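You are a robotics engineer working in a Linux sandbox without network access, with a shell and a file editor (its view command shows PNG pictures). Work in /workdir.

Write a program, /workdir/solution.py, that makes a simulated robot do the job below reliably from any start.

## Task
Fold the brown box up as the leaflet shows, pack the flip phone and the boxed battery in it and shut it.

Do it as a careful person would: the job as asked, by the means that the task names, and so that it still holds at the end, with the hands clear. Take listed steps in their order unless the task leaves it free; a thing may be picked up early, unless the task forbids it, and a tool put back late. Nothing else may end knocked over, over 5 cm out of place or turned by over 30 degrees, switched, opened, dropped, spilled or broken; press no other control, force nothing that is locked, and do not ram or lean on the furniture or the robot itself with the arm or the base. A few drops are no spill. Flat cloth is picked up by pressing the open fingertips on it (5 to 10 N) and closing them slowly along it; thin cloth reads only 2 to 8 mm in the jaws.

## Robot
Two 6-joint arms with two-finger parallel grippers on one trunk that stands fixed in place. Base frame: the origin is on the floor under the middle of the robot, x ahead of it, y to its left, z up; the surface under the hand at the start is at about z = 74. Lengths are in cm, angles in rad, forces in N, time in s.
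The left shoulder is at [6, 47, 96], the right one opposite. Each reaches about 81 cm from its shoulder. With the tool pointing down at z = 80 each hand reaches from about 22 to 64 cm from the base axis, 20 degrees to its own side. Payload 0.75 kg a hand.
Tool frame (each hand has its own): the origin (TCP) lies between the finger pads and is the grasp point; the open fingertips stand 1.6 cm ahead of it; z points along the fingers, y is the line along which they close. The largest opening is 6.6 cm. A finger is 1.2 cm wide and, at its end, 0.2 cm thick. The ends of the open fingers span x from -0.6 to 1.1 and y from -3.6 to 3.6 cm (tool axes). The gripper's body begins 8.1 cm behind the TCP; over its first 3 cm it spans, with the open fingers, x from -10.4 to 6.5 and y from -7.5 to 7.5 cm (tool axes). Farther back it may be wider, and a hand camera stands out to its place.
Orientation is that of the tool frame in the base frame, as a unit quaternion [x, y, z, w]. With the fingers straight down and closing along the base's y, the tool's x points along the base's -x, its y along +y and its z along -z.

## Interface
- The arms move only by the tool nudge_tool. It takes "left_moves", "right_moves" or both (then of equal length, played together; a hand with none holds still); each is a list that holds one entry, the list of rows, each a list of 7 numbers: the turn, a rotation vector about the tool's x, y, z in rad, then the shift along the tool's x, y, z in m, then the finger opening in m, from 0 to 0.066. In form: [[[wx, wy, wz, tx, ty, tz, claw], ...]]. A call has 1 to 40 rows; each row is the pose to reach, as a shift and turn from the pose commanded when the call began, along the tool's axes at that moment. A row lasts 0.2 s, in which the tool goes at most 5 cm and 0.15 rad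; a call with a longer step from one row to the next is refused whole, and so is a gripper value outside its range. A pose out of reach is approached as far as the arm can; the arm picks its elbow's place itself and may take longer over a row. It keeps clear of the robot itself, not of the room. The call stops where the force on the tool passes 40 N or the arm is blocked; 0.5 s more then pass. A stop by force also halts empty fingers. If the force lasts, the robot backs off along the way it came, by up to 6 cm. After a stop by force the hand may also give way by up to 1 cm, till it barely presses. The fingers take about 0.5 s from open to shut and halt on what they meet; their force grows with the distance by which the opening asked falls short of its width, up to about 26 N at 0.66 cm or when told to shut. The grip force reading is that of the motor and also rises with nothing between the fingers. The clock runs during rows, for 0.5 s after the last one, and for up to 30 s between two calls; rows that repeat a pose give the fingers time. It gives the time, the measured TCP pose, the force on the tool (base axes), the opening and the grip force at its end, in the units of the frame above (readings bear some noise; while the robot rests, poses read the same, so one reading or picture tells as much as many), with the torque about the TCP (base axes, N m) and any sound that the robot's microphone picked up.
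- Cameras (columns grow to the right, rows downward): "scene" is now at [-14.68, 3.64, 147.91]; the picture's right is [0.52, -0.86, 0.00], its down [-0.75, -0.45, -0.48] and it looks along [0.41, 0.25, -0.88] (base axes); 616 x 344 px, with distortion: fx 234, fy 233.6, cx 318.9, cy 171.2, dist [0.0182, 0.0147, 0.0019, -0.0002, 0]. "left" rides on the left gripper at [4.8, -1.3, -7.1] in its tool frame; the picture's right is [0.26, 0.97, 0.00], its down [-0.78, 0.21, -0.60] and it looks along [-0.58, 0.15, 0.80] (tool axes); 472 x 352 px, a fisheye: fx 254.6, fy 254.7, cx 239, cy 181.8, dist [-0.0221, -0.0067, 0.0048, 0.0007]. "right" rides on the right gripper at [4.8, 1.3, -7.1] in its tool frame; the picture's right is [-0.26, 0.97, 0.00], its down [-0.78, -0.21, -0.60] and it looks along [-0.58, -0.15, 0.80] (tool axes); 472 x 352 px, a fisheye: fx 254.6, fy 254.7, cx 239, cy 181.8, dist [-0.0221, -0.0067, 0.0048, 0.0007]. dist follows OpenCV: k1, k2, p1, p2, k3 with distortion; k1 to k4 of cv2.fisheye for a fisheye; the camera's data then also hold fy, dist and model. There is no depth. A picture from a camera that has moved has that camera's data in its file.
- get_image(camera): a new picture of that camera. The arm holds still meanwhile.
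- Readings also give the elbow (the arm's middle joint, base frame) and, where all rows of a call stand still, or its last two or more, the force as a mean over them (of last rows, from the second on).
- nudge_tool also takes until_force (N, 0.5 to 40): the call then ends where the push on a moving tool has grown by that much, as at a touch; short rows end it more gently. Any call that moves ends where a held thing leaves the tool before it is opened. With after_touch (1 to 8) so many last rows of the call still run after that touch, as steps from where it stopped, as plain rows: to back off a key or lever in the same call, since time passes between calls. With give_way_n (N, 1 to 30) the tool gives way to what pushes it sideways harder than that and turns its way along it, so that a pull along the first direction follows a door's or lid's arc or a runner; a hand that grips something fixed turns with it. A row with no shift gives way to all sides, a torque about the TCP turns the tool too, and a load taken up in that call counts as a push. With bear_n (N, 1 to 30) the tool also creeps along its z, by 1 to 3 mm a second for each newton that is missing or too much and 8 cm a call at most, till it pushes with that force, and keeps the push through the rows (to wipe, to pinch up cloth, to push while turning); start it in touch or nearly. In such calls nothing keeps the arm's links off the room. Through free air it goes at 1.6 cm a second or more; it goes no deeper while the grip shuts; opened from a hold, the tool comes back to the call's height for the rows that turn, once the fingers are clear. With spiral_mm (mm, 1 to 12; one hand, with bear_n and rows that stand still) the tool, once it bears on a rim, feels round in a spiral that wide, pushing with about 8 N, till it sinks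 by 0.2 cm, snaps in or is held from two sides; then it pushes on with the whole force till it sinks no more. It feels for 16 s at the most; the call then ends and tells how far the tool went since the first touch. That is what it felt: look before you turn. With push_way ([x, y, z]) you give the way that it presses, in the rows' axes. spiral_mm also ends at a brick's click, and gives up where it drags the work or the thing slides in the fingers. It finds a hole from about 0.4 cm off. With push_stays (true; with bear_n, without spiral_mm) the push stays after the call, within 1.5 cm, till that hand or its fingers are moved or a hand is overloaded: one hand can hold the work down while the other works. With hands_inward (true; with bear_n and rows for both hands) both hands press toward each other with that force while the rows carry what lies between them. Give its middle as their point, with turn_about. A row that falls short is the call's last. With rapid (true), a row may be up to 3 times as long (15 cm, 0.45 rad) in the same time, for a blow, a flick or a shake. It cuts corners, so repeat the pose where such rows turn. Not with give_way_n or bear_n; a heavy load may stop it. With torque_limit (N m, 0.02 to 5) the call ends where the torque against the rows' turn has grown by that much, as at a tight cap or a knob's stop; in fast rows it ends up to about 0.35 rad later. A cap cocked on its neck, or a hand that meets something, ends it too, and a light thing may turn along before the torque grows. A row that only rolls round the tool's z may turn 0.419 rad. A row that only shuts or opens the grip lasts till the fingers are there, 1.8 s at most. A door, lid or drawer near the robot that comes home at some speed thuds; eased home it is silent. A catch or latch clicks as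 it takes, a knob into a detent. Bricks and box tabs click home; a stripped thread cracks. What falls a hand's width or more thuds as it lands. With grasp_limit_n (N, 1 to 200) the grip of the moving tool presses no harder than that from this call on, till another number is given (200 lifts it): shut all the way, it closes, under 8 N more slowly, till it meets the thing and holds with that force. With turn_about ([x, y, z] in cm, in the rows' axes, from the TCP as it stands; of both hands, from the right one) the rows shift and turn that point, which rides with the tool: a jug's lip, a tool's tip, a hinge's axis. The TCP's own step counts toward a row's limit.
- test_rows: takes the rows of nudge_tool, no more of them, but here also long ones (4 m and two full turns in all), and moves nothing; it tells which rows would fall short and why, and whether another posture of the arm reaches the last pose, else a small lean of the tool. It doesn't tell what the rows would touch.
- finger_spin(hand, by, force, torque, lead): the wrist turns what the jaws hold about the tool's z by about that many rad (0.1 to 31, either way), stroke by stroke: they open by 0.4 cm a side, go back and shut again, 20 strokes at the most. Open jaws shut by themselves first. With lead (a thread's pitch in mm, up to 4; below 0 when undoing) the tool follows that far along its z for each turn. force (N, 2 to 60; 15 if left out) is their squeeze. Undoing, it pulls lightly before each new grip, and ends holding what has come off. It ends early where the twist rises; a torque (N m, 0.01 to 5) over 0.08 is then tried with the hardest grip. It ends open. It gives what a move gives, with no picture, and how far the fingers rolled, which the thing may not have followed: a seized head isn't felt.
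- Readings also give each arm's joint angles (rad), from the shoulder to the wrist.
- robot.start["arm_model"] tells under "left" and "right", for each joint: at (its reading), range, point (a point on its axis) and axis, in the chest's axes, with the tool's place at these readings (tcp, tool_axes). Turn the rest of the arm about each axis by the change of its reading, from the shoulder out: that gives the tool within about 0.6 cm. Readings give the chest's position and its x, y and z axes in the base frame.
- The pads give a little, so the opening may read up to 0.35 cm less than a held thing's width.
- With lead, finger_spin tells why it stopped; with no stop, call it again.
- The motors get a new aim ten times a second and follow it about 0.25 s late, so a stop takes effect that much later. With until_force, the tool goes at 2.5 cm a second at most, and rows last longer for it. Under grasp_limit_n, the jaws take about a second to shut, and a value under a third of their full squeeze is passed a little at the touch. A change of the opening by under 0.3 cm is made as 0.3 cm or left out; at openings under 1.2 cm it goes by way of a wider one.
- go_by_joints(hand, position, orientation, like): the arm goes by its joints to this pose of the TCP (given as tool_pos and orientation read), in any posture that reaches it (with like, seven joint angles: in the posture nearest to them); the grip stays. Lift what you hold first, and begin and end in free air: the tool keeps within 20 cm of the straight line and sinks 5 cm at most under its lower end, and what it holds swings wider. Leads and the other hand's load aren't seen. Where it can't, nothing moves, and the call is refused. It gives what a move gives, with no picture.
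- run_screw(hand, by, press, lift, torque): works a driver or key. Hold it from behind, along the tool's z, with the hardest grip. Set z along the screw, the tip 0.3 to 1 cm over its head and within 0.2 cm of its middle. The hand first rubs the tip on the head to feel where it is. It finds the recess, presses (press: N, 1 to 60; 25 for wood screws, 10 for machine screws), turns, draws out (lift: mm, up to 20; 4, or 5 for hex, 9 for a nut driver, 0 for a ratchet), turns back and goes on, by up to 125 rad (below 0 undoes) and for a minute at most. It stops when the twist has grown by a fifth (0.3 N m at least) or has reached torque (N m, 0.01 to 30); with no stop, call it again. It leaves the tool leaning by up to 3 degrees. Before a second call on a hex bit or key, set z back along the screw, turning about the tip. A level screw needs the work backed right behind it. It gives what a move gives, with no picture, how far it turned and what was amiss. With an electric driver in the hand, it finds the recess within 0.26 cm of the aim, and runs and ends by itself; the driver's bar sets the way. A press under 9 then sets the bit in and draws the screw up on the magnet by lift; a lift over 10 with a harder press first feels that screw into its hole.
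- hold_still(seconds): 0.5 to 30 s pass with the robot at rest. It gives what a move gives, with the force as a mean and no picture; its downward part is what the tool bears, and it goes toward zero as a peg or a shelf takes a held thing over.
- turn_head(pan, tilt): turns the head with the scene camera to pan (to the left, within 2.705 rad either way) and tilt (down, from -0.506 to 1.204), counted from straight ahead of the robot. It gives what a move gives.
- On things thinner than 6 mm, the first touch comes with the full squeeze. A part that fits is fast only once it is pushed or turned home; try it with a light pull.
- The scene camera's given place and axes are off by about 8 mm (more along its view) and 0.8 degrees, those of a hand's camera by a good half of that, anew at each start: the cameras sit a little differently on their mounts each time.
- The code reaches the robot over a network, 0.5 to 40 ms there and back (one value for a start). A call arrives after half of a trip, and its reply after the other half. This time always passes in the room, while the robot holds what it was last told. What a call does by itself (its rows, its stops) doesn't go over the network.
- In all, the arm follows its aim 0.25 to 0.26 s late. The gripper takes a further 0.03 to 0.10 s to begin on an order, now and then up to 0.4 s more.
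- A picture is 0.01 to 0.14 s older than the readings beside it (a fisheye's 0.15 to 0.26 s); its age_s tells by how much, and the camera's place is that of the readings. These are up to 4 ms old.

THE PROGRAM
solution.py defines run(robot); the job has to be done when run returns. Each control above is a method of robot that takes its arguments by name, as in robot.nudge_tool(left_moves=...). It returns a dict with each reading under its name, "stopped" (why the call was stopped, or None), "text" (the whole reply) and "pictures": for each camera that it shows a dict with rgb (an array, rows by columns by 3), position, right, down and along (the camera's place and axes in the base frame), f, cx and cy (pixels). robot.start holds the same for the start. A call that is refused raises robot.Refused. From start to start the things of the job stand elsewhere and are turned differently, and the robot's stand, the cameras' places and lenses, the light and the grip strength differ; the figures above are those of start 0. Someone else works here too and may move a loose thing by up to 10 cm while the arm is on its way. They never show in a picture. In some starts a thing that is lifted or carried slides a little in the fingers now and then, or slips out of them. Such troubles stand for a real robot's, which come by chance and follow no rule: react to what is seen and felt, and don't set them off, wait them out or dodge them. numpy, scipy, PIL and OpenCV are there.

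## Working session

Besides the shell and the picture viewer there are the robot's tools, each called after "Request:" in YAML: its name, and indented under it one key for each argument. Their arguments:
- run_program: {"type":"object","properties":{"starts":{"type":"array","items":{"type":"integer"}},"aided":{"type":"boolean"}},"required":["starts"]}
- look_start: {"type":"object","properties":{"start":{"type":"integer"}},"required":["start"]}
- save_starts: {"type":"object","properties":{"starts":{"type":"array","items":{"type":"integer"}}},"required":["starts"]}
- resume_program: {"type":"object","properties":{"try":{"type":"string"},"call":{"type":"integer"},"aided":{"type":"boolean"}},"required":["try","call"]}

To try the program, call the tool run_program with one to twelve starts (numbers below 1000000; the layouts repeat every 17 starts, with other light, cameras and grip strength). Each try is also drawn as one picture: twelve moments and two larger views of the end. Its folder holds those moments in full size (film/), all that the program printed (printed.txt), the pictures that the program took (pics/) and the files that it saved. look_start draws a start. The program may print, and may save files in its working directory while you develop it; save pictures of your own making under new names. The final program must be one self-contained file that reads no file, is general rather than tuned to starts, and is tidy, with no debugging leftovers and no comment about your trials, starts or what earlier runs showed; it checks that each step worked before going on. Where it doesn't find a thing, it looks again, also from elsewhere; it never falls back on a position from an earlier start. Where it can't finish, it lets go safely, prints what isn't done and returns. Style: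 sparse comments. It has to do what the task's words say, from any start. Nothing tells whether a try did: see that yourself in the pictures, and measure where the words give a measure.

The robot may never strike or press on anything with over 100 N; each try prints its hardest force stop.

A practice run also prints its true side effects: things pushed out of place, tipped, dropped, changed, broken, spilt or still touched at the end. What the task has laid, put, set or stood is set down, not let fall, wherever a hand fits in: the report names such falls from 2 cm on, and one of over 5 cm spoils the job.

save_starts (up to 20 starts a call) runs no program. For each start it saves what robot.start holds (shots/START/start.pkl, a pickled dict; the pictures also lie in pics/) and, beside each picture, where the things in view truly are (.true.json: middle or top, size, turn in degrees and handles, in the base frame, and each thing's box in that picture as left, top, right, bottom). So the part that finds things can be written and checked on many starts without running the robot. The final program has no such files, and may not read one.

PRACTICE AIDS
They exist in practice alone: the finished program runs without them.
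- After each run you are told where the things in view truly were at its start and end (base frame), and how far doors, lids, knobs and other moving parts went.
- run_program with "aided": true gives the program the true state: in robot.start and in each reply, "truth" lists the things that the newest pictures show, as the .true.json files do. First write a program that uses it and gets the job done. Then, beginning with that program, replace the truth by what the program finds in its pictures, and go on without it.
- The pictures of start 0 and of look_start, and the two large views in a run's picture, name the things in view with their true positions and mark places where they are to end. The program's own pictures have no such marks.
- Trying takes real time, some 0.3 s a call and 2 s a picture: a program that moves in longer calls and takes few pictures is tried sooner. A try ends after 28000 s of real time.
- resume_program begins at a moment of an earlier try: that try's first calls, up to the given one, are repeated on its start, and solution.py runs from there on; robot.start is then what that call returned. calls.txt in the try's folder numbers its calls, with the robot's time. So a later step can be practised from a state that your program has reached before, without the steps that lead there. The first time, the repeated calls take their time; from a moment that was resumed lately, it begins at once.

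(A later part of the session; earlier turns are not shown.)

Request:
run_program:
  starts: [6,7,13,14,2,9]
  aided: true

```text
start 6: the program ran to its end; ended at 534 s after 412 calls; force stops 0; side effects: none; picture: runs/046_start6/film.png
truly, at the start (base frame, cm): brown box middle [37.3, 15.5, 74.1], turned -87.0 degrees; flip phone middle [42.1, 42.7, 74.9], turned -9.0 degrees; brown box inside top [37.5, 15.5, 74.3], turned -87.0 degrees; boxed battery middle [35.1, -5.7, 74.8], turned -18.0 degrees; brown box left side middle [36.7, 26.8, 74.1], turned to 0.0 degrees (shut 90.0, open 0.0); brown box right front ear middle [29.9, 3.8, 74.1], turned to -0.0 degrees (shut 90.0, open 0.0); brown box left front ear middle [28.7, 26.3, 74.1], turned to -0.0 degrees (shut 90.0, open 0.0); brown box left back ear middle [44.5, 27.2, 74.1], turned to 0.0 degrees (shut 90.0, open 0.0); brown box right side middle [37.9, 4.2, 74.1], turned to 0.0 degrees (shut 90.0, open 0.0); brown box wall top middle [27.0, 14.9, 74.1], turned to -0.0 degrees (shut 90.0, open 0.0); brown box front wall middle [29.5, 15.1, 74.1], turned to -0.0 degrees (shut 90.0, open 0.0); brown box inner wall middle [24.6, 14.8, 74.1], turned to -0.0 degrees (shut 90.0, open 0.0); brown box right back ear middle [45.7, 4.6, 74.1], turned to 0.0 degrees (shut 90.0, open 0.0); brown box left lid wing middle [52.1, 26.5, 74.1], turned to 0.0 degrees (shut 90.0, open 0.0); brown box back wall middle [45.1, 15.9, 74.1], turned to -0.0 degrees (shut 90.0, open 0.0); brown box right lid wing middle [53.2, 6.1, 74.1], turned to 0.0 degrees (shut 90.0, open 0.0)
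truly, at the end (base frame, cm): brown box middle [38.4, -1.4, 74.2], turned -11.0 degrees; flip phone middle [42.1, 42.7, 74.9], turned -9.0 degrees; brown box inside top [38.5, -1.2, 74.3], turned -11.0 degrees; boxed battery middle [51.8, -14.7, 74.8], turned -10.0 degrees; red charging lead middle [34.0, -30.9, 74.2]; brown box inner wall middle [36.1, -14.0, 74.2], turned to -0.0 degrees (shut 90.0, open 0.0); brown box wall top middle [36.5, -11.6, 74.2], turned to -0.0 degrees (shut 90.0, open 0.0); brown box left front ear middle [27.3, -7.4, 76.3], turned to -12.2 degrees (shut 90.0, open 0.0); brown box front wall middle [37.0, -9.1, 74.2], turned to 0.0 degrees (shut 90.0, open 0.0); red small plug middle [47.1, -27.7, 74.4], turned -90.0 degrees; red large plug middle [47.2, -34.1, 74.4], turned -90.0 degrees; brown box right front ear middle [48.1, -11.4, 74.2], turned to 0.3 degrees (shut 90.0, open 0.0); yellow charging lead middle [34.0, -43.7, 74.2]; brown box left side middle [29.4, 0.3, 76.3], turned to 87.7 degrees (shut 90.0, open 0.0); yellow small plug middle [47.1, -40.5, 74.4], turned -90.0 degrees; brown box lid flap middle [42.5, 20.2, 74.3], turned to 5.1 degrees (shut 90.0, open 0.0)
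truly, parts that move: brown box left side turns from 90 (shut) to 0 (open) degrees: 0 at the start, 0 to 148.6 on the way, 87.7 at the end; brown box right front ear turns from 90 (shut) to 0 (open) degrees: -0 at the start, -0 to 0.7 on the way, 0.3 at the end; brown box left front ear turns from 90 (shut) to 0 (open) degrees: -0 at the start, -28.6 to 0.2 on the way, -12.2 at the end; brown box left back ear turns from 90 (shut) to 0 (open) degrees: 0 at the start, -29.2 to 0.3 on the way, -12.6 at the end; brown box right side turns from 90 (shut) to 0 (open) degrees: 0 at the start, 0 to 0.6 on the way, 0.5 at the end; brown box wall top turns from 90 (shut) to 0 (open) degrees: -0 at the start, -0 to -0 on the way, -0 at the end; brown box front wall turns from 90 (shut) to 0 (open) degrees: -0 at the start, -0 to 0.5 on the way, 0 at the end; brown box inner wall turns from 90 (shut) to 0 (open) degrees: -0 at the start, -0 to -0 on the way, -0 at the end

start 7: the program ran to its end; ended at 497 s after 389 calls; force stops 2, the hardest at 40 N; side effects: none; picture: runs/046_start7/film.png
truly, at the start (base frame, cm): brown box middle [31.3, 20.6, 74.1], turned -63.0 degrees; flip phone middle [31.4, 53.1, 74.9], turned 47.0 degrees; brown box inside top [31.5, 20.7, 74.3], turned -63.0 degrees; boxed battery middle [30.8, -14.8, 74.8], turned 161.0 degrees; brown box right front ear middle [29.3, 6.9, 74.1], turned to -0.0 degrees (shut 90.0, open 0.0); brown box right side middle [36.4, 10.5, 74.1], turned to 0.0 degrees (shut 90.0, open 0.0); brown box wall top middle [22.1, 15.9, 74.1], turned to -0.0 degrees (shut 90.0, open 0.0); brown box inner wall middle [19.9, 14.8, 74.1], turned to -0.0 degrees (shut 90.0, open 0.0); brown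 box front wall middle [24.3, 17.1, 74.1], turned to -0.0 degrees (shut 90.0, open 0.0); brown box right back ear middle [43.3, 14.0, 74.1], turned to 0.0 degrees (shut 90.0, open 0.0); brown box left back ear middle [33.1, 34.2, 74.1], turned to 0.0 degrees (shut 90.0, open 0.0); brown box left side middle [26.2, 30.7, 74.1], turned to 0.0 degrees (shut 90.0, open 0.0); brown box left lid wing middle [40.4, 36.7, 74.1], turned to 0.0 degrees (shut 90.0, open 0.0); brown box back wall middle [38.3, 24.1, 74.1], turned to -0.0 degrees (shut 90.0, open 0.0); brown box left front ear middle [19.0, 27.1, 74.1], turned to -0.0 degrees (shut 90.0, open 0.0); brown box right lid wing middle [49.7, 18.4, 74.1], turned to 0.0 degrees (shut 90.0, open 0.0)
truly, at the end (base frame, cm): brown box middle [37.9, 0.5, 74.2], turned -12.0 degrees; flip phone middle [31.4, 53.1, 74.9], turned 47.0 degrees; brown box inside top [37.9, 0.7, 74.3], turned -12.0 degrees; boxed battery middle [51.5, -13.2, 74.8], turned 177.0 degrees; red charging lead middle [29.0, -25.9, 74.2]; red small plug middle [42.1, -22.7, 74.4], turned -90.0 degrees; brown box inner wall middle [35.2, -12.0, 74.2], turned to -0.0 degrees (shut 90.0, open 0.0); red large plug middle [42.1, -29.1, 74.4], turned -90.0 degrees; brown box wall top middle [35.8, -9.6, 74.2], turned to -0.0 degrees (shut 90.0, open 0.0); brown box left front ear middle [26.8, -5.3, 76.3], turned to -8.0 degrees (shut 90.0, open 0.0); brown box front wall middle [36.3, -7.1, 74.2], turned to 0.1 degrees (shut 90.0, open 0.0); yellow charging lead middle [29.0, -38.7, 74.2]; yellow small plug middle [42.1, -35.5, 74.4], turned -90.0 degrees; brown box right front ear middle [47.3, -9.7, 74.2], turned to 0.2 degrees (shut 90.0, open 0.0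); yellow large plug middle [42.1, -41.9, 74.4], turned -90.0 degrees; brown box left side middle [28.8, 2.4, 76.3], turned to 85.8 degrees (shut 90.0, open 0.0)
truly, parts that move: brown box right front ear turns from 90 (shut) to 0 (open) degrees: -0 at the start, -0 to 0.5 on the way, 0.2 at the end; brown box right side turns from 90 (shut) to 0 (open) degrees: 0 at the start, 0 to 0.4 on the way, 0.4 at the end; brown box wall top turns from 90 (shut) to 0 (open) degrees: -0 at the start, -0 to -0 on the way, -0 at the end; brown box inner wall turns from 90 (shut) to 0 (open) degrees: -0 at the start, -0 to -0 on the way, -0 at the end; brown box front wall turns from 90 (shut) to 0 (open) degrees: -0 at the start, -0 to 0.6 on the way, 0.1 at the end; brown box right back ear turns from 90 (shut) to 0 (open) degrees: 0 at the start, 0 to 0.4 on the way, 0.3 at the end; brown box left back ear turns from 90 (shut) to 0 (open) degrees: 0 at the start, -22.2 to 0.4 on the way, -8.2 at the end; brown box left side turns from 90 (shut) to 0 (open) degrees: 0 at the start, 0 to 145.9 on the way, 85.8 at the end

start 13: the program ran to its end; ended at 507 s after 374 calls; force stops 0; side effects: none; picture: runs/046_start13/film.png
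truly, at the start (base frame, cm): brown box middle [35.3, 12.7, 74.1], turned -79.0 degrees; flip phone middle [44.7, 41.4, 74.9], turned -177.0 degrees; brown box inside top [35.4, 12.7, 74.3], turned -79.0 degrees; boxed battery middle [42.2, -5.8, 74.8], turned 121.0 degrees; yellow large plug middle [42.1, -41.9, 74.4], turned -90.0 degrees; yellow charging lead middle [29.0, -38.7, 74.2]; yellow small plug middle [42.1, -35.5, 74.4], turned -90.0 degrees; brown box left side middle [33.1, 23.8, 74.1], turned to 0.0 degrees (shut 90.0, open 0.0); brown box left front ear middle [25.2, 22.2, 74.1], turned to -0.0 degrees (shut 90.0, open 0.0); brown box left back ear middle [40.7, 25.3, 74.1], turned to 0.0 degrees (shut 90.0, open 0.0); red large plug middle [42.1, -29.1, 74.4], turned -90.0 degrees; brown box front wall middle [27.6, 11.2, 74.1], turned to -0.0 degrees (shut 90.0, open 0.0); brown box back wall middle [43.0, 14.2, 74.1], turned to -0.0 degrees (shut 90.0, open 0.0); brown box left lid wing middle [48.4, 25.7, 74.1], turned to 0.0 degrees (shut 90.0, open 0.0); brown box wall top middle [25.1, 10.7, 74.1], turned to -0.0 degrees (shut 90.0, open 0.0); brown box inner wall middle [22.7, 10.2, 74.1], turned to -0.0 degrees (shut 90.0, open 0.0)
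truly, at the end (base frame, cm): brown box middle [37.4, -1.5, 74.2], turned -11.0 degrees; flip phone middle [44.7, 41.4, 74.9], turned -177.0 degrees; brown box inside top [37.4, -1.3, 74.3], turned -11.0 degrees; boxed battery middle [51.5, -14.3, 74.8], turned 171.0 degrees; red charging lead middle [29.0, -25.9, 74.2]; brown box inner wall middle [35.0, -14.1, 74.2], turned to 0.0 degrees (shut 90.0, open 0.0); red small plug middle [42.1, -22.7, 74.4], turned -90.0 degrees; brown box wall top middle [35.5, -11.7, 74.1], turned to 0.0 degrees (shut 90.0, open 0.0); red large plug middle [42.1, -29.1, 74.4], turned -90.0 degrees; brown box left front ear middle [26.7, -7.7, 76.3], turned to -0.1 degrees (shut 90.0, open 0.0); brown box front wall middle [35.9, -9.2, 74.1], turned to 0.0 degrees (shut 90.0, open 0.0); yellow charging lead middle [29.0, -38.7, 74.2]; yellow small plug middle [42.1, -35.5, 74.4], turned -90.0 degrees; brown box right front ear middle [47.0, -11.5, 74.2], turned to 0.2 degrees (shut 90.0, open 0.0); brown box left side middle [28.1, 0.2, 76.3], turned to 83.9 degrees (shut 90.0, open 0.0); yellow large plug middle [42.1, -41.9, 74.4], turned -90.0 degrees
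truly, parts that move: brown box left side turns from 90 (shut) to 0 (open) degrees: 0 at the start, 0 to 142.6 on the way, 83.9 at the end; brown box left front ear turns from 90 (shut) to 0 (open) degrees: -0 at the start, -13.3 to 0.2 on the way, -0.1 at the end; brown box left back ear turns from 90 (shut) to 0 (open) degrees: 0 at the start, -13.6 to 0.3 on the way, -0.3 at the end; brown box front wall turns from 90 (shut) to 0 (open) degrees: -0 at the start, -0 to 0.6 on the way, 0 at the end; brown box back wall turns from 90 (shut) to 0 (open) degrees: -0 at the start, -0.1 to 0.3 on the way, 0.1 at the end; brown box left lid wing turns from 90 (shut) to 0 (open) degrees: 0 at the start, 0 to 1.1 on the way, 1.1 at the end; brown box wall top turns from 90 (shut) to 0 (open) degrees: -0 at the start, -0 to -0 on the way, 0 at the end; brown box inner wall turns from 90 (shut) to 0 (open) degrees: -0 at the start, -0 to -0 on the way, 0 at the end

start 14: the program ran to its end; ended at 470 s after 346 calls; force stops 0; side effects: none; picture: runs/046_start14/film.png
truly, at the start (base frame, cm): brown box middle [37.2, 8.6, 74.1], turned -82.0 degrees; flip phone middle [30.8, 37.3, 74.9], turned -78.0 degrees; brown box inside top [37.3, 8.7, 74.3], turned -82.0 degrees; boxed battery middle [53.7, -10.7, 74.8], turned 57.0 degrees; yellow large plug middle [42.1, -46.9, 74.4], turned -90.0 degrees; yellow charging lead middle [29.0, -43.7, 74.2]; yellow small plug middle [42.1, -40.5, 74.4], turned -90.0 degrees; brown box left side middle [35.7, 19.9, 74.1], turned to 0.0 degrees (shut 90.0, open 0.0); brown box left back ear middle [43.4, 20.9, 74.1], turned to 0.0 degrees (shut 90.0, open 0.0); red large plug middle [42.1, -34.1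, 74.4], turned -90.0 degrees; brown box left front ear middle [27.7, 18.8, 74.1], turned to -0.0 degrees (shut 90.0, open 0.0); brown box left lid wing middle [51.1, 20.8, 74.1], turned to 0.0 degrees (shut 90.0, open 0.0); red charging lead middle [29.0, -30.9, 74.2]; charging chart middle [75.5, -56.5, 84.7], turned -90.0 degrees; red small plug middle [42.1, -27.7, 74.4], turned -90.0 degrees; brown box back wall middle [44.9, 9.7, 74.1], turned to -0.0 degrees (shut 90.0, open 0.0)
truly, at the end (base frame, cm): brown box middle [38.5, 0.8, 74.2], turned -13.0 degrees; flip phone middle [39.6, 42.5, 74.9], turned -2.0 degrees; brown box inside top [38.5, 0.9, 74.3], turned -13.0 degrees; boxed battery middle [52.9, -13.5, 74.8], turned 170.0 degrees; red charging lead middle [29.0, -30.9, 74.2]; red small plug middle [42.1, -27.7, 74.4], turned -90.0 degrees; brown box inner wall middle [35.7, -11.7, 74.2], turned to 0.0 degrees (shut 90.0, open 0.0); brown box wall top middle [36.2, -9.3, 74.2], turned to -0.0 degrees (shut 90.0, open 0.0); red large plug middle [42.1, -34.1, 74.4], turned -90.0 degrees; brown box left front ear middle [27.4, -5.0, 76.3], turned to -3.8 degrees (shut 90.0, open 0.0); brown box front wall middle [36.7, -6.9, 74.2], turned to 0.1 degrees (shut 90.0, open 0.0); brown box right front ear middle [47.7, -9.6, 74.2], turned to 0.2 degrees (shut 90.0, open 0.0); yellow small plug middle [42.1, -40.5, 74.4], turned -90.0 degrees; yellow charging lead middle [29.0, -43.7, 74.2]; brown box lid flap middle [43.3, 22.2, 74.3], turned to 6.0 degrees (shut 90.0, open 0.0); brown box left side middle [29.4, 2.8, 76.3], turned to 84.7 degrees (shut 90.0, open 0.0)
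truly, parts that move: brown box left side turns from 90 (shut) to 0 (open) degrees: 0 at the start, 0 to 143.8 on the way, 84.7 at the end; brown box left back ear turns from 90 (shut) to 0 (open) degrees: 0 at the start, -16.9 to 0.1 on the way, -4.2 at the end; brown box left front ear turns from 90 (shut) to 0 (open) degrees: -0 at the start, -16.5 to -0 on the way, -3.8 at the end; brown box left lid wing turns from 90 (shut) to 0 (open) degrees: 0 at the start, 0 to 1.2 on the way, 1.2 at the end; brown box back wall turns from 90 (shut) to 0 (open) degrees: -0 at the start, -0.6 to 0.2 on the way, 0.1 at the end; brown box right front ear turns from 90 (shut) to 0 (open) degrees: -0 at the start, -0 to 0.9 on the way, 0.2 at the end; brown box right side turns from 90 (shut) to 0 (open) degrees: 0 at the start, 0 to 0.5 on the way, 0.3 at the end; brown box right back ear turns from 90 (shut) to 0 (open) degrees: 0 at the start, 0 to 0.4 on the way, 0.4 at the end

start 2: the program ran to its end; ended at 489 s after 366 calls; force stops 0; side effects: none; picture: runs/046_start2/film.png
truly, at the start (base frame, cm): brown box middle [34.9, 9.5, 74.1], turned -78.0 degrees; flip phone middle [29.2, 36.7, 74.9], turned -63.0 degrees; brown box inside top [35.1, 9.5, 74.3], turned -78.0 degrees; boxed battery middle [47.9, -9.3, 74.8], turned 177.0 degrees; brown box right side middle [37.3, -1.6, 74.1], turned to 0.0 degrees (shut 90.0, open 0.0); brown box right front ear middle [29.5, -3.3, 74.1], turned to -0.0 degrees (shut 90.0, open 0.0); brown box right back ear middle [44.9, 0.1, 74.1], turned to 0.0 degrees (shut 90.0, open 0.0); brown box front wall middle [27.2, 7.8, 74.1], turned to -0.0 degrees (shut 90.0, open 0.0); brown box wall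 top middle [24.8, 7.3, 74.1], turned to -0.0 degrees (shut 90.0, open 0.0); brown box left lid wing middle [47.7, 22.8, 74.1], turned to 0.0 degrees (shut 90.0, open 0.0); brown box inner wall middle [22.4, 6.7, 74.1], turned to -0.0 degrees (shut 90.0, open 0.0); brown box left back ear middle [40.1, 22.2, 74.1], turned to 0.0 degrees (shut 90.0, open 0.0); brown box back wall middle [42.5, 11.1, 74.1], turned to -0.0 degrees (shut 90.0, open 0.0); brown box right lid wing middle [52.1, 2.7, 74.1], turned to 0.0 degrees (shut 90.0, open 0.0); brown box left side middle [32.5, 20.5, 74.1], turned to 0.0 degrees (shut 90.0, open 0.0); brown box lid middle [49.7, 12.7, 74.1], turned to -0.0 degrees (shut 90.0, open 0.0)
truly, at the end (base frame, cm): brown box middle [37.6, -2.6, 74.2], turned -10.0 degrees; flip phone middle [39.0, 41.9, 74.9], turned -2.0 degrees; brown box inside top [37.6, -2.4, 74.3], turned -10.0 degrees; boxed battery middle [51.5, -15.3, 74.8], turned 179.0 degrees; red charging lead middle [29.0, -30.9, 74.2]; brown box inner wall middle [35.4, -15.1, 74.2], turned to 0.0 degrees (shut 90.0, open 0.0); brown box wall top middle [35.8, -12.7, 74.2], turned to -0.0 degrees (shut 90.0, open 0.0); red small plug middle [42.1, -27.7, 74.4], turned -90.0 degrees; brown box left front ear middle [26.4, -8.6, 76.3], turned to -18.2 degrees (shut 90.0, open 0.0); brown box front wall middle [36.3, -10.3, 74.2], turned to 0.1 degrees (shut 90.0, open 0.0); red large plug middle [42.2, -34.1, 74.4], turned -90.0 degrees; brown box right front ear middle [47.3, -12.5, 74.2], turned to 0.2 degrees (shut 90.0, open 0.0); brown box left side middle [28.6, -1.0, 76.3], turned to 88.9 degrees (shut 90.0, open 0.0); yellow small plug middle [42.1, -40.5, 74.4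], turned -90.0 degrees; yellow charging lead middle [29.0, -43.7, 74.2]; brown box lid flap middle [41.4, 19.1, 74.3], turned to 5.5 degrees (shut 90.0, open 0.0)
truly, parts that move: brown box right side turns from 90 (shut) to 0 (open) degrees: 0 at the start, 0 to 0.4 on the way, 0.4 at the end; brown box right front ear turns from 90 (shut) to 0 (open) degrees: -0 at the start, -0 to 0.6 on the way, 0.2 at the end; brown box right back ear turns from 90 (shut) to 0 (open) degrees: 0 at the start, 0 to 0.4 on the way, 0.4 at the end; brown box front wall turns from 90 (shut) to 0 (open) degrees: -0 at the start, -0 to 0.8 on the way, 0.1 at the end; brown box wall top turns from 90 (shut) to 0 (open) degrees: -0 at the start, -0 to -0 on the way, -0 at the end; brown box left lid wing turns from 90 (shut) to 0 (open) degrees: 0 at the start, 0 to 1.2 on the way, 1.2 at the end; brown box inner wall turns from 90 (shut) to 0 (open) degrees: -0 at the start, -0 to -0 on the way, 0 at the end; brown box left back ear turns from 90 (shut) to 0 (open) degrees: 0 at the start, -43 to 0.2 on the way, -18.7 at the end

start 9: the program ran to its end; ended at 578 s after 441 calls; force stops 0; side effects: none; picture: runs/046_start9/film.png
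truly, at the start (base frame, cm): brown box middle [37.4, 13.7, 74.1], turned -103.0 degrees; flip phone middle [49.8, 35.9, 74.9], turned -149.0 degrees; brown box inside top [37.6, 13.7, 74.3], turned -103.0 degrees; boxed battery middle [41.2, -11.1, 74.8], turned 177.0 degrees; brown box right front ear middle [27.0, 4.5, 74.1], turned to -0.0 degrees (shut 90.0, open 0.0); brown box right side middle [34.8, 2.7, 74.1], turned to 0.0 degrees (shut 90.0, open 0.0); brown box left side middle [40.0, 24.7, 74.1], turned to 0.0 degrees (shut 90.0, open 0.0); brown box left front ear middle [32.1, 26.5, 74.1], turned to -0.0 degrees (shut 90.0, open 0.0); brown box right back ear middle [42.4, 0.9, 74.1], turned to 0.0 degrees (shut 90.0, open 0.0); brown box left back ear middle [47.5, 22.9, 74.1], turned to 0.0 degrees (shut 90.0, open 0.0); brown box front wall middle [29.8, 15.5, 74.1], turned to -0.0 degrees (shut 90.0, open 0.0); brown box wall top middle [27.4, 16.1, 74.1], turned to -0.0 degrees (shut 90.0, open 0.0); brown box inner wall middle [25.0, 16.6, 74.1], turned to -0.0 degrees (shut 90.0, open 0.0); brown box back wall middle [45.0, 11.9, 74.1], turned to -0.0 degrees (shut 90.0, open 0.0); brown box right lid wing middle [50.0, 0.2, 74.1], turned to 0.0 degrees (shut 90.0, open 0.0); brown box left lid wing middle [54.7, 20.2, 74.1], turned to 0.0 degrees (shut 90.0, open 0.0)
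truly, at the end (base frame, cm): brown box middle [37.9, 0.7, 74.2], turned -13.0 degrees; flip phone middle [40.3, 42.2, 74.9], turned -180.0 degrees; brown box inside top [38.0, 0.8, 74.3], turned -13.0 degrees; boxed battery middle [51.7, -14.1, 74.8], turned 173.0 degrees; red charging lead middle [34.0, -30.9, 74.2]; brown box inner wall middle [35.0, -11.7, 74.2], turned to -0.0 degrees (shut 90.0, open 0.0); brown box wall top middle [35.5, -9.4, 74.2], turned to 0.0 degrees (shut 90.0, open 0.0); red small plug middle [47.1, -27.7, 74.4], turned -90.0 degrees; brown box front wall middle [36.1, -7.0, 74.2], turned to 0.1 degrees (shut 90.0, open 0.0); brown box left front ear middle [26.1, -4.5, 76.3], turned to -24.3 degrees (shut 90.0, open 0.0); red large plug middle [47.1, -34.1, 74.4], turned -90.0 degrees; brown box right front ear middle [47.1, -9.8, 74.2], turned to 0.4 degrees (shut 90.0, open 0.0); yellow charging lead middle [34.0, -43.7, 74.2]; yellow small plug middle [47.1, -40.5, 74.4], turned -90.0 degrees; brown box lid flap middle [43.0, 22.0, 74.3], turned to 6.0 degrees (shut 90.0, open 0.0); brown box left side middle [29.0, 2.8, 76.3], turned to 88.5 degrees (shut 90.0, open 0.0)
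truly, parts that move: brown box right front ear turns from 90 (shut) to 0 (open) degrees: -0 at the start, -0 to 1 on the way, 0.4 at the end; brown box right side turns from 90 (shut) to 0 (open) degrees: 0 at the start, 0 to 0.6 on the way, 0.4 at the end; brown box left side turns from 90 (shut) to 0 (open) degrees: 0 at the start, 0 to 154.1 on the way, 88.5 at the end; brown box left front ear turns from 90 (shut) to 0 (open) degrees: -0 at the start, -56.7 to 0.3 on the way, -24.3 at the end; brown box right back ear turns from 90 (shut) to 0 (open) degrees: 0 at the start, 0 to 0.4 on the way, 0.4 at the end; brown box left back ear turns from 90 (shut) to 0 (open) degrees: 0 at the start, -56.6 to 0.3 on the way, -24.5 at the end; brown box front wall turns from 90 (shut) to 0 (open) degrees: -0 at the start, -0 to 1.1 on the way, 0.1 at the end; brown box wall top turns from 90 (shut) to 0 (open) degrees: -0 at the start, -0.1 to -0 on the way, 0 at the end
```

```bash
cd /workdir; grep -hE "ANCHOR|STOPTEST|right e|RESFAIL|TROUBLE|CRASH" runs/046_start6/out.txt runs/046_start7/out.txt | cut -c1-220; python3 - <<'EOF'
import re,glob,numpy as np
R=[]
for f in sorted(glob.glob('/workdir/runs/046_*/out.txt')):
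    for l in open(f):
        if l.startswith('RES '):
            a,b,c=l.split('|'); p=a.split()[2:]; n=[float(x) for x in re.findall(r'-?\d+\.?\d*',b.replace('a0','a'))]; m=[float(x) for x in re.findall(r'-?\d+\.?\d*',c)]
            R.append((f.split('start')[1].split('/')[0],*p,n,m))
for h in '01':
    Q=[r for r in R if r[5]==h]; print('holder',h,len(Q),'angles',np.sort([r[-1][2] for r in Q]).round(0).astype(int))
    for lab,key in dict(start=lambda r:r[0],first=lambda r:r[1],limit=lambda r:r[2],press=lambda r:r[3],back=lambda r:r[4],a0=lambda r:str(int(r[-2][0]>2)+int(r[-2][0]>5))).items():
        print('  ',lab,' '.join('%s: %d/%d (%.1f)'%(k,sum(r[-1][2]>20 for r in Q if key(r)==k),sum(key(r)==k for r in Q),np.mean([r[-1][2] for r in Q if key(r)==k])) for k in sorted({key(r) for r in Q})))
EOF
grep -h "^RES " runs/046_start6/out.txt
```

```text
ANCHOR left [-0.08 -0.01  0.02]
ANCHOR after [-0.4   0.5  -0.72]
ANCHOR right [ 0.02 -0.14 -0.4 ]
ANCHOR after [ 0.05  0.01 -1.12]
STOPTEST stopped in row 7 (left hand): the force on the tool changed by as much as was asked; the commanded pose now lies on the row's line, as far along as the tool got [4.1, 2.1, 18.1] [-0.6, -2.0, 1.5] [-0.02  0.03  0
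ANCHOR after stop [ 0.16 -0.26 -0.01] [-0.2, -0.2, 1.1]
right e [1.43 0.65 3.65]
right e [0.62 0.41 1.88]
RESFAIL stopped in row 5 (left hand): the arm was blocked; the commanded pose is now the measured one
RESFAIL stopped in row 2 (left hand): the arm was blocked (hand on something outside); the commanded pose is now the measured one
TROUBLE #77 stopped in row 3 (left hand): the force on the tool passed its limit at 40 N (the readings are from after the stop); the commanded pose is now the measured one ['<lambda>:1896', 'experiment:1929', 'where:1866
TROUBLE #92 stopped in row 3 (left hand): the force on the tool passed its limit at 40 N (the readings are from after the stop); the commanded pose is now the measured one ['<lambda>:1896', 'experiment:1929', 'where:1866
ANCHOR left [ 0.05 -0.07  0.08]
ANCHOR after [ 0.08 -0.19  0.1 ]
ANCHOR right [-0.05 -0.23 -0.46]
ANCHOR after [ 0.03 -0.16 -1.18]
STOPTEST stopped in row 7 (left hand): the force on the tool changed by as much as was asked; the commanded pose now lies on the row's line, as far along as the tool got [2.4, 2.5, 18.6] [0.3, -0.9, 3.4] [ 0.01 -0.02  0.
ANCHOR after stop [ 0.01 -0.01  0.02] [0.6, 0.3, 0.1]
right e [1.71 0.73 3.74]
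right e [0.94 0.42 1.72]
RESFAIL stopped in row 5 (left hand): the arm was blocked (hand on something outside); the commanded pose is now the measured one
RESFAIL stopped in row 4 (left hand): the arm was blocked (hand on something outside); the commanded pose is now the measured one
holder 0 36 angles [ 1  1  1  1  2  2  3 19 19 21 21 21 22 23 23 24 24 24 25 26 26 26 26 26
 26 26 27 27 27 27 28 28 28 29 30 30]
   start 13: 5/6 (24.9) 14: 5/6 (25.3) 2: 5/6 (20.1) 6: 2/6 (9.0) 7: 4/6 (16.9) 9: 6/6 (27.2)
   first -2.0: 13/16 (21.2) -3.2: 14/20 (20.1)
   limit 12: 6/7 (22.6) 18: 8/13 (16.5) 200: 13/16 (22.9)
   press 14: 9/14 (16.9) 18: 18/22 (22.9)
   back 6: 27/36 (20.6)
   a0 0: 4/13 (10.5) 1: 7/7 (24.8) 2: 16/16 (26.8)
holder 1 21 angles [ 0  0  0  0  0  0  0  0  0  0  1  2  2 29 29 30 30 31 31 32 33]
   start 13: 4/5 (24.5) 14: 0/1 (0.1) 2: 0/1 (2.0) 6: 0/6 (0.2) 7: 2/4 (15.1) 9: 2/4 (16.1)
   first -2.0: 3/6 (15.4) -3.2: 5/15 (10.6)
   limit 12: 0/5 (0.3) 18: 3/6 (15.4) 200: 5/10 (15.7)
   press 14: 7/16 (13.7) 18: 1/5 (6.2)
   back 2: 6/12 (15.5) 6: 2/9 (7.1)
   a0 0: 0/13 (0.5) 1: 1/1 (29.1) 2: 7/7 (30.8)
RES lf -3.2 200 18 6 1 | a0 -0.0 g5.52  6.4N a-0.0 slid 0.00 Fz 20 s-2.08 | g3.96  0.0N a 0.2 slid 0.00 Fz 19 s-3.21
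RES lf -3.2 18 14 2 1 | a0 0.2 g5.40  2.7N a 0.2 slid 0.00 Fz 15 s-1.95 | g3.97  0.1N a 0.1 slid 0.00 Fz 15 s-1.31
RES lf -3.2 200 18 2 1 | a0 0.3 g5.62  6.7N a 0.4 slid 0.00 Fz 19 s-2.15 | g4.13  0.1N a 0.2 slid 0.00 Fz 18 s-1.38
RES lf -2.0 200 14 6 1 | a0 0.3 g5.60  7.2N a 0.0 slid 0.00 Fz 17 s-2.18 | g4.20  0.2N a 0.2 slid-0.03 Fz 14 s-3.71
RES lf -3.2 18 18 6 1 | a0 0.2 g5.57  5.4N a-0.0 slid 0.00 Fz 18 s-2.15 | g3.95  0.1N a 0.2 slid 0.00 Fz 13 s-3.81
RES lf -2.0 18 18 6 0 | a0 1.6 g5.50  3.4N a 0.0 slid-1.25 Fz 20 s-2.06 | g5.03  0.0N a 1.0 slid-3.91 Fz 16 s-2.02
RES lf -3.2 12 14 6 0 | a0 1.0 g5.53  5.9N a 0.2 slid-0.45 Fz 16 s-2.00 | g4.30  0.0N a 1.2 slid-3.79 Fz 13 s-1.32
RES lf -3.2 200 18 6 0 | a0 1.2 g5.59  6.5N a 0.1 slid-0.07 Fz 20 s-2.11 | g4.25  0.1N a 1.6 slid-3.51 Fz 16 s-1.08
RES lf -3.2 12 18 6 1 | a0 -0.1 g5.57  5.5N a-0.0 slid 0.00 Fz 20 s-2.19 | g4.42  0.0N a 0.6 slid 0.00 Fz 18 s-3.55
RES lf -2.0 18 14 6 0 | a0 0.1 g5.54  4.6N a-0.0 slid-0.96 Fz 16 s-1.97 | g4.86  0.1N a 2.1 slid-3.71 Fz 13 s-1.74
RES lf -2.0 12 18 6 0 | a0 -0.0 g5.64  7.9N a 0.0 slid-0.33 Fz 24 s-2.22 | g5.35  9.2N a22.3 slid-2.77 Fz 18 s-2.18
RES lf -3.2 12 18 6 0 | a0 4.3 g5.52  6.5N a 4.0 slid 0.04 Fz 25 s-2.13 | g4.94  9.4N a25.6 slid-2.68 Fz 18 s-1.79
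```

```bash
cd /workdir && grep -h "^RES lf" runs/044_start{2,3}/out.txt | cut -c8-130; grep -h "^RES " runs/046_start{13,2}/out.txt | cut -c8-130
```

```text
-1.8 15 15 12 2 1 | a0 0.0 s-2.07 g5.68  9.2N a 0.6 slid 0.12 Fz 22 | g4.22  0.5N a 0.7 slid 0.25 Fz 16
-1.8 15 15 0 2 0 | a0 0.7 s-2.27 g5.71 12.8N a 1.3 slid-0.10 Fz 16 | g4.56  0.0N a 0.7 slid-0.19 Fz 13
-3.8 11 15 12 6 0 | a0 0.7 s-2.22 g5.58  6.6N a-0.0 slid-0.22 Fz 21 | g4.66  8.8N a 5.3 slid-3.26 Fz 15
-1.8 15 15 12 6 0 | a0 0.6 s-2.84 g5.54  5.1N a 0.1 slid-0.90 Fz 19 | g5.10  0.8N a 1.8 slid-3.58 Fz 11
-3.8 200 15 0 2 1 | a0 1.4 s-1.88 g5.64  9.4N a 1.2 slid 0.32 Fz 18 | g4.22 12.7N a12.7 slid 0.00 Fz 17
-2.8 15 15 0 2 0 | a0 0.3 s-1.99 g5.71  9.2N a 0.3 slid 0.32 Fz 21 | g5.47 14.2N a12.4 slid 0.32 Fz 18
-1.8 200 20 0 6 1 | a0 0.2 s-2.85 g5.54  4.9N a 0.1 slid-0.84 Fz 23 | g4.96  3.2N a 6.7 slid-2.05 Fz 19
-1.8 11 20 0 2 0 | a0 0.5 s-2.03 g5.71 12.5N a 1.0 slid 0.22 Fz 23 | g5.61  9.8N a 9.5 slid 0.22 Fz 22
-1.8 11 15 0 2 0 | a0 0.2 s-1.97 g5.68  9.8N a 0.4 slid 0.22 Fz 20 | g5.58  8.7N a 9.0 slid 0.22 Fz 18
-2.8 15 15 12 6 1 | a0 0.2 s-2.83 g5.58  5.9N a-0.0 slid-0.82 Fz 20 | g5.07  7.4N a 6.8 slid-3.25 Fz 13
-2.8 200 15 12 2 1 | a0 0.4 s-2.00 g5.71 13.0N a 0.2 slid 0.22 Fz 24 | g3.91  0.1N a 1.3 slid-0.19 Fz 19
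-1.8 11 20 12 6 0 | a0 1.3 s-2.69 g5.54  4.4N a-0.3 slid-0.65 Fz 24 | g4.79  0.0N a 0.2 slid-2.36 Fz 18
-1.8 15 20 0 2 1 | a0 0.4 s-1.85 g5.61  7.4N a 0.6 slid 0.32 Fz 21 | g4.93 14.5N a 9.3 slid 0.22 Fz 19
-2.8 15 15 0 6 0 | a0 1.3 s-2.38 g5.58  5.6N a 0.3 slid-0.48 Fz 17 | g4.69  4.6N a 7.6 slid-2.75 Fz 14
-2.8 200 15 0 6 1 | a0 0.2 s-2.60 g5.58  6.3N a 0.1 slid-0.63 Fz 21 | g4.90  9.4N a 7.3 slid-2.76 Fz 14
-1.8 15 15 0 6 0 | a0 0.2 s-3.16 g5.51  3.6N a 0.1 slid-1.18 Fz 17 | g5.41  0.8N a 5.6 slid-2.76 Fz 14
-2.8 15 20 0 6 0 | a0 0.7 s-2.51 g5.58  5.7N a 0.0 slid-0.43 Fz 25 | g5.30 15.3N a 8.6 slid-1.69 Fz 19
-3.8 11 15 0 6 0 | a0 0.9 s-1.86 g5.54  7.4N a 0.1 slid 0.12 Fz 23 | g4.86  9.8N a 7.3 slid-2.33 Fz 14
-2.8 11 15 0 6 0 | a0 0.2 s-2.48 g5.58  6.4N a-0.0 slid-0.46 Fz 19 | g5.00  9.0N a 7.5 slid-2.50 Fz 14
-2.8 15 20 0 2 1 | a0 0.1 s-1.97 g5.71 12.9N a 0.4 slid 0.32 Fz 24 | g4.01  0.8N a 0.6 slid 0.51 Fz 18
-2.8 200 15 0 6 1 | a0 0.6 s-2.43 g5.58  5.4N a 0.5 slid-0.39 Fz 20 | g4.32  0.1N a 0.6 slid-3.25 Fz 13
-1.8 200 15 0 2 1 | a0 0.0 s-1.98 g5.77 13.3N a 0.3 slid 0.32 Fz 18 | g3.92  0.0N a 0.5 slid-0.10 Fz 13
-2.8 200 15 0 6 1 | a0 0.5 s-2.22 g5.63  7.1N a 0.1 slid-0.36 Fz 23 | g4.67 13.4N a 7.0 slid-2.79 Fz 16
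-3.8 11 15 0 2 0 | a0 0.3 s-1.80 g5.60  9.9N a 0.1 slid 0.34 Fz 22 | g5.54  8.3N a13.1 slid 0.34 Fz 20
-3.8 15 15 0 2 1 | a0 0.4 s-1.97 g5.68  9.9N a 0.1 slid 0.19 Fz 21 | g5.39 14.3N a12.7 slid 0.19 Fz 18
-2.8 200 20 0 6 1 | a0 0.2 s-2.20 g5.63  7.7N a-0.0 slid-0.16 Fz 22 | g4.52  9.9N a 8.9 slid-2.17 Fz 18
-2.8 15 15 0 2 0 | a0 0.3 s-2.08 g5.77 12.7N a 0.7 slid 0.19 Fz 20 | g5.63 13.9N a12.5 slid 0.19 Fz 18
-1.8 15 15 12 6 1 | a0 0.1 s-3.33 g5.51  3.6N a 0.1 slid-1.33 Fz 16 | g5.71 11.5N a 6.8 slid-2.77 Fz 14
-2.8 15 20 0 2 0 | a0 0.4 s-2.15 g5.83 16.4N a 0.3 slid 0.19 Fz 24 | g5.74 13.9N a12.7 slid 0.19 Fz 23
-1.8 11 15 0 6 0 | a0 0.2 s-2.93 g5.51  3.2N a 0.1 slid-0.99 Fz 17 | g5.13  1.1N a 7.2 slid-3.10 Fz 12
-2.8 15 15 0 2 0 | a0 0.3 s-1.97 g5.68 12.4N a 0.0 slid 0.19 Fz 17 | g5.57 12.7N a12.2 slid 0.19 Fz 15
-3.8 15 15 0 6 0 | a0 0.1 s-1.77 g5.60  7.0N a 0.0 slid 0.00 Fz 22 | g4.41 14.9N a 7.3 slid-2.55 Fz 15
-1.8 15 15 0 2 1 | a0 0.3 s-2.08 g5.74 13.5N a 0.1 slid 0.22 Fz 21 | g4.09  0.6N a 0.5 slid 0.53 Fz 16
-2.8 15 15 12 6 1 | a0 0.5 s-2.51 g5.57  7.1N a 0.0 slid-0.51 Fz 22 | g5.05 13.4N a 6.5 slid-2.52 Fz 16
-2.8 15 15 12 6 1 | a0 0.4 s-2.33 g5.60  6.5N a-0.0 slid-0.33 Fz 20 | g4.73 13.7N a 5.8 slid-2.98 Fz 14
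-2.8 200 15 12 2 1 | a0 0.6 s-1.93 g5.68  9.8N a 0.4 slid 0.22 Fz 19 | g4.26  9.6N a11.9 slid 0.12 Fz 16
-2.8 15 20 12 2 1 | a0 0.4 s-2.08 g5.80 16.2N a 0.2 slid 0.22 Fz 28 | g4.09  0.2N a 0.2 slid 0.34 Fz 22
-2.8 11 20 0 2 0 | a0 0.2 s-2.10 g5.80 15.8N a 0.5 slid 0.19 Fz 22 | g4.32  1.1N a 0.6 slid 0.41 Fz 17
-1.8 200 15 12 6 1 | a0 0.6 s-2.93 g5.51  4.3N a 0.1 slid-1.04 Fz 16 | g5.19  8.9N a 6.1 slid-2.96 Fz 14
-2.8 15 15 12 2 1 | a0 0.5 s-2.02 g5.83 16.5N a 1.0 slid 0.22 Fz 24 | g5.65 15.2N a13.2 slid 0.22 Fz 20
-2.8 200 20 0 2 1 | a0 0.2 s-2.13 g5.83 16.4N a 0.2 slid 0.19 Fz 24 | g4.12  0.0N a 0.7 slid-0.12 Fz 21
-3.2 12 14 2 1 | a0 -0.0 g5.61  6.2N a 0.1 slid 0.00 Fz 22 s-1.95 | g4.12  0.1N a 0.2 slid 0.00 Fz 16 s-2.03
-3.2 200 18 6 0 | a0 1.4 g5.58  6.0N a 0.4 slid 0.00 Fz 20 s-1.85 | g4.09  5.6N a19.3 slid-3.47 Fz 19 s-0.71
-3.2 200 18 6 0 | a0 2.9 g5.68  7.1N a 3.1 slid 0.12 Fz 27 s-2.09 | g4.32  5.2N a22.6 slid-3.03 Fz 20 s-0.97
-3.2 200 18 6 0 | a0 4.2 g5.61  6.4N a 3.5 slid-0.01 Fz 25 s-2.02 | g4.36  5.1N a25.3 slid-3.50 Fz 18 s-1.01
-2.0 18 14 6 1 | a0 5.2 g5.81 11.3N a 3.4 slid 0.00 Fz 19 s-2.33 | g5.05 14.6N a29.3 slid-0.03 Fz 19 s-1.72
-2.0 18 14 2 1 | a0 6.0 g5.81 11.0N a 5.9 slid 0.00 Fz 18 s-2.35 | g4.79  8.7N a31.3 slid 0.00 Fz 18 s-1.52
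-3.2 18 14 2 1 | a0 6.4 g5.71  9.3N a 6.1 slid 0.00 Fz 20 s-2.26 | g4.46  4.0N a31.5 slid 0.00 Fz 18 s-1.18
-3.2 200 18 6 1 | a0 6.3 g5.61  6.5N a 5.9 slid 0.00 Fz 28 s-2.11 | g4.59  8.9N a30.0 slid 0.00 Fz 24 s-1.28
-2.0 18 14 6 0 | a0 9.9 g5.64  5.9N a 7.4 slid-0.58 Fz 18 s-2.10 | g4.75  4.0N a28.3 slid-3.74 Fz 16 s-1.45
-2.0 18 18 6 0 | a0 6.0 g5.84 11.2N a 5.9 slid-0.38 Fz 21 s-2.29 | g5.12  9.9N a29.5 slid-3.08 Fz 20 s-1.81
-3.2 200 14 6 0 | a0 6.1 g5.71  7.8N a 6.1 slid-0.15 Fz 24 s-2.10 | g4.42  0.0N a24.5 slid-3.64 Fz 15 s-1.00
-3.2 200 14 6 1 | a0 -0.0 g5.61  7.1N a-0.0 slid 0.00 Fz 23 s-2.12 | g4.01  0.0N a 2.0 slid-0.12 Fz 16 s-3.45
-3.2 18 14 6 0 | a0 1.8 g5.47  5.7N a 1.8 slid-0.10 Fz 19 s-1.94 | g4.08  0.0N a 3.4 slid-3.67 Fz 15 s-0.81
-3.2 18 14 6 0 | a0 1.7 g5.58  5.9N a 1.6 slid-0.33 Fz 20 s-1.99 | g4.52  6.8N a21.4 slid-3.81 Fz 14 s-1.19
-2.0 200 18 6 0 | a0 3.8 g5.64  8.0N a 1.7 slid-0.51 Fz 21 s-2.10 | g4.86  5.9N a23.5 slid-3.16 Fz 17 s-1.60
-2.0 200 14 6 0 | a0 6.0 g5.54  4.6N a 5.1 slid-1.34 Fz 17 s-1.88 | g5.27  5.5N a21.3 slid-4.18 Fz 13 s-1.85
-3.2 18 18 6 0 | a0 4.8 g5.54  6.4N a 4.1 slid-0.04 Fz 26 s-2.04 | g4.52  8.9N a25.5 slid-3.19 Fz 19 s-1.25
-2.0 18 14 6 0 | a0 5.5 g5.58  5.1N a 5.3 slid-0.71 Fz 18 s-1.97 | g4.76  6.7N a25.6 slid-3.52 Fz 16 s-1.51
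```

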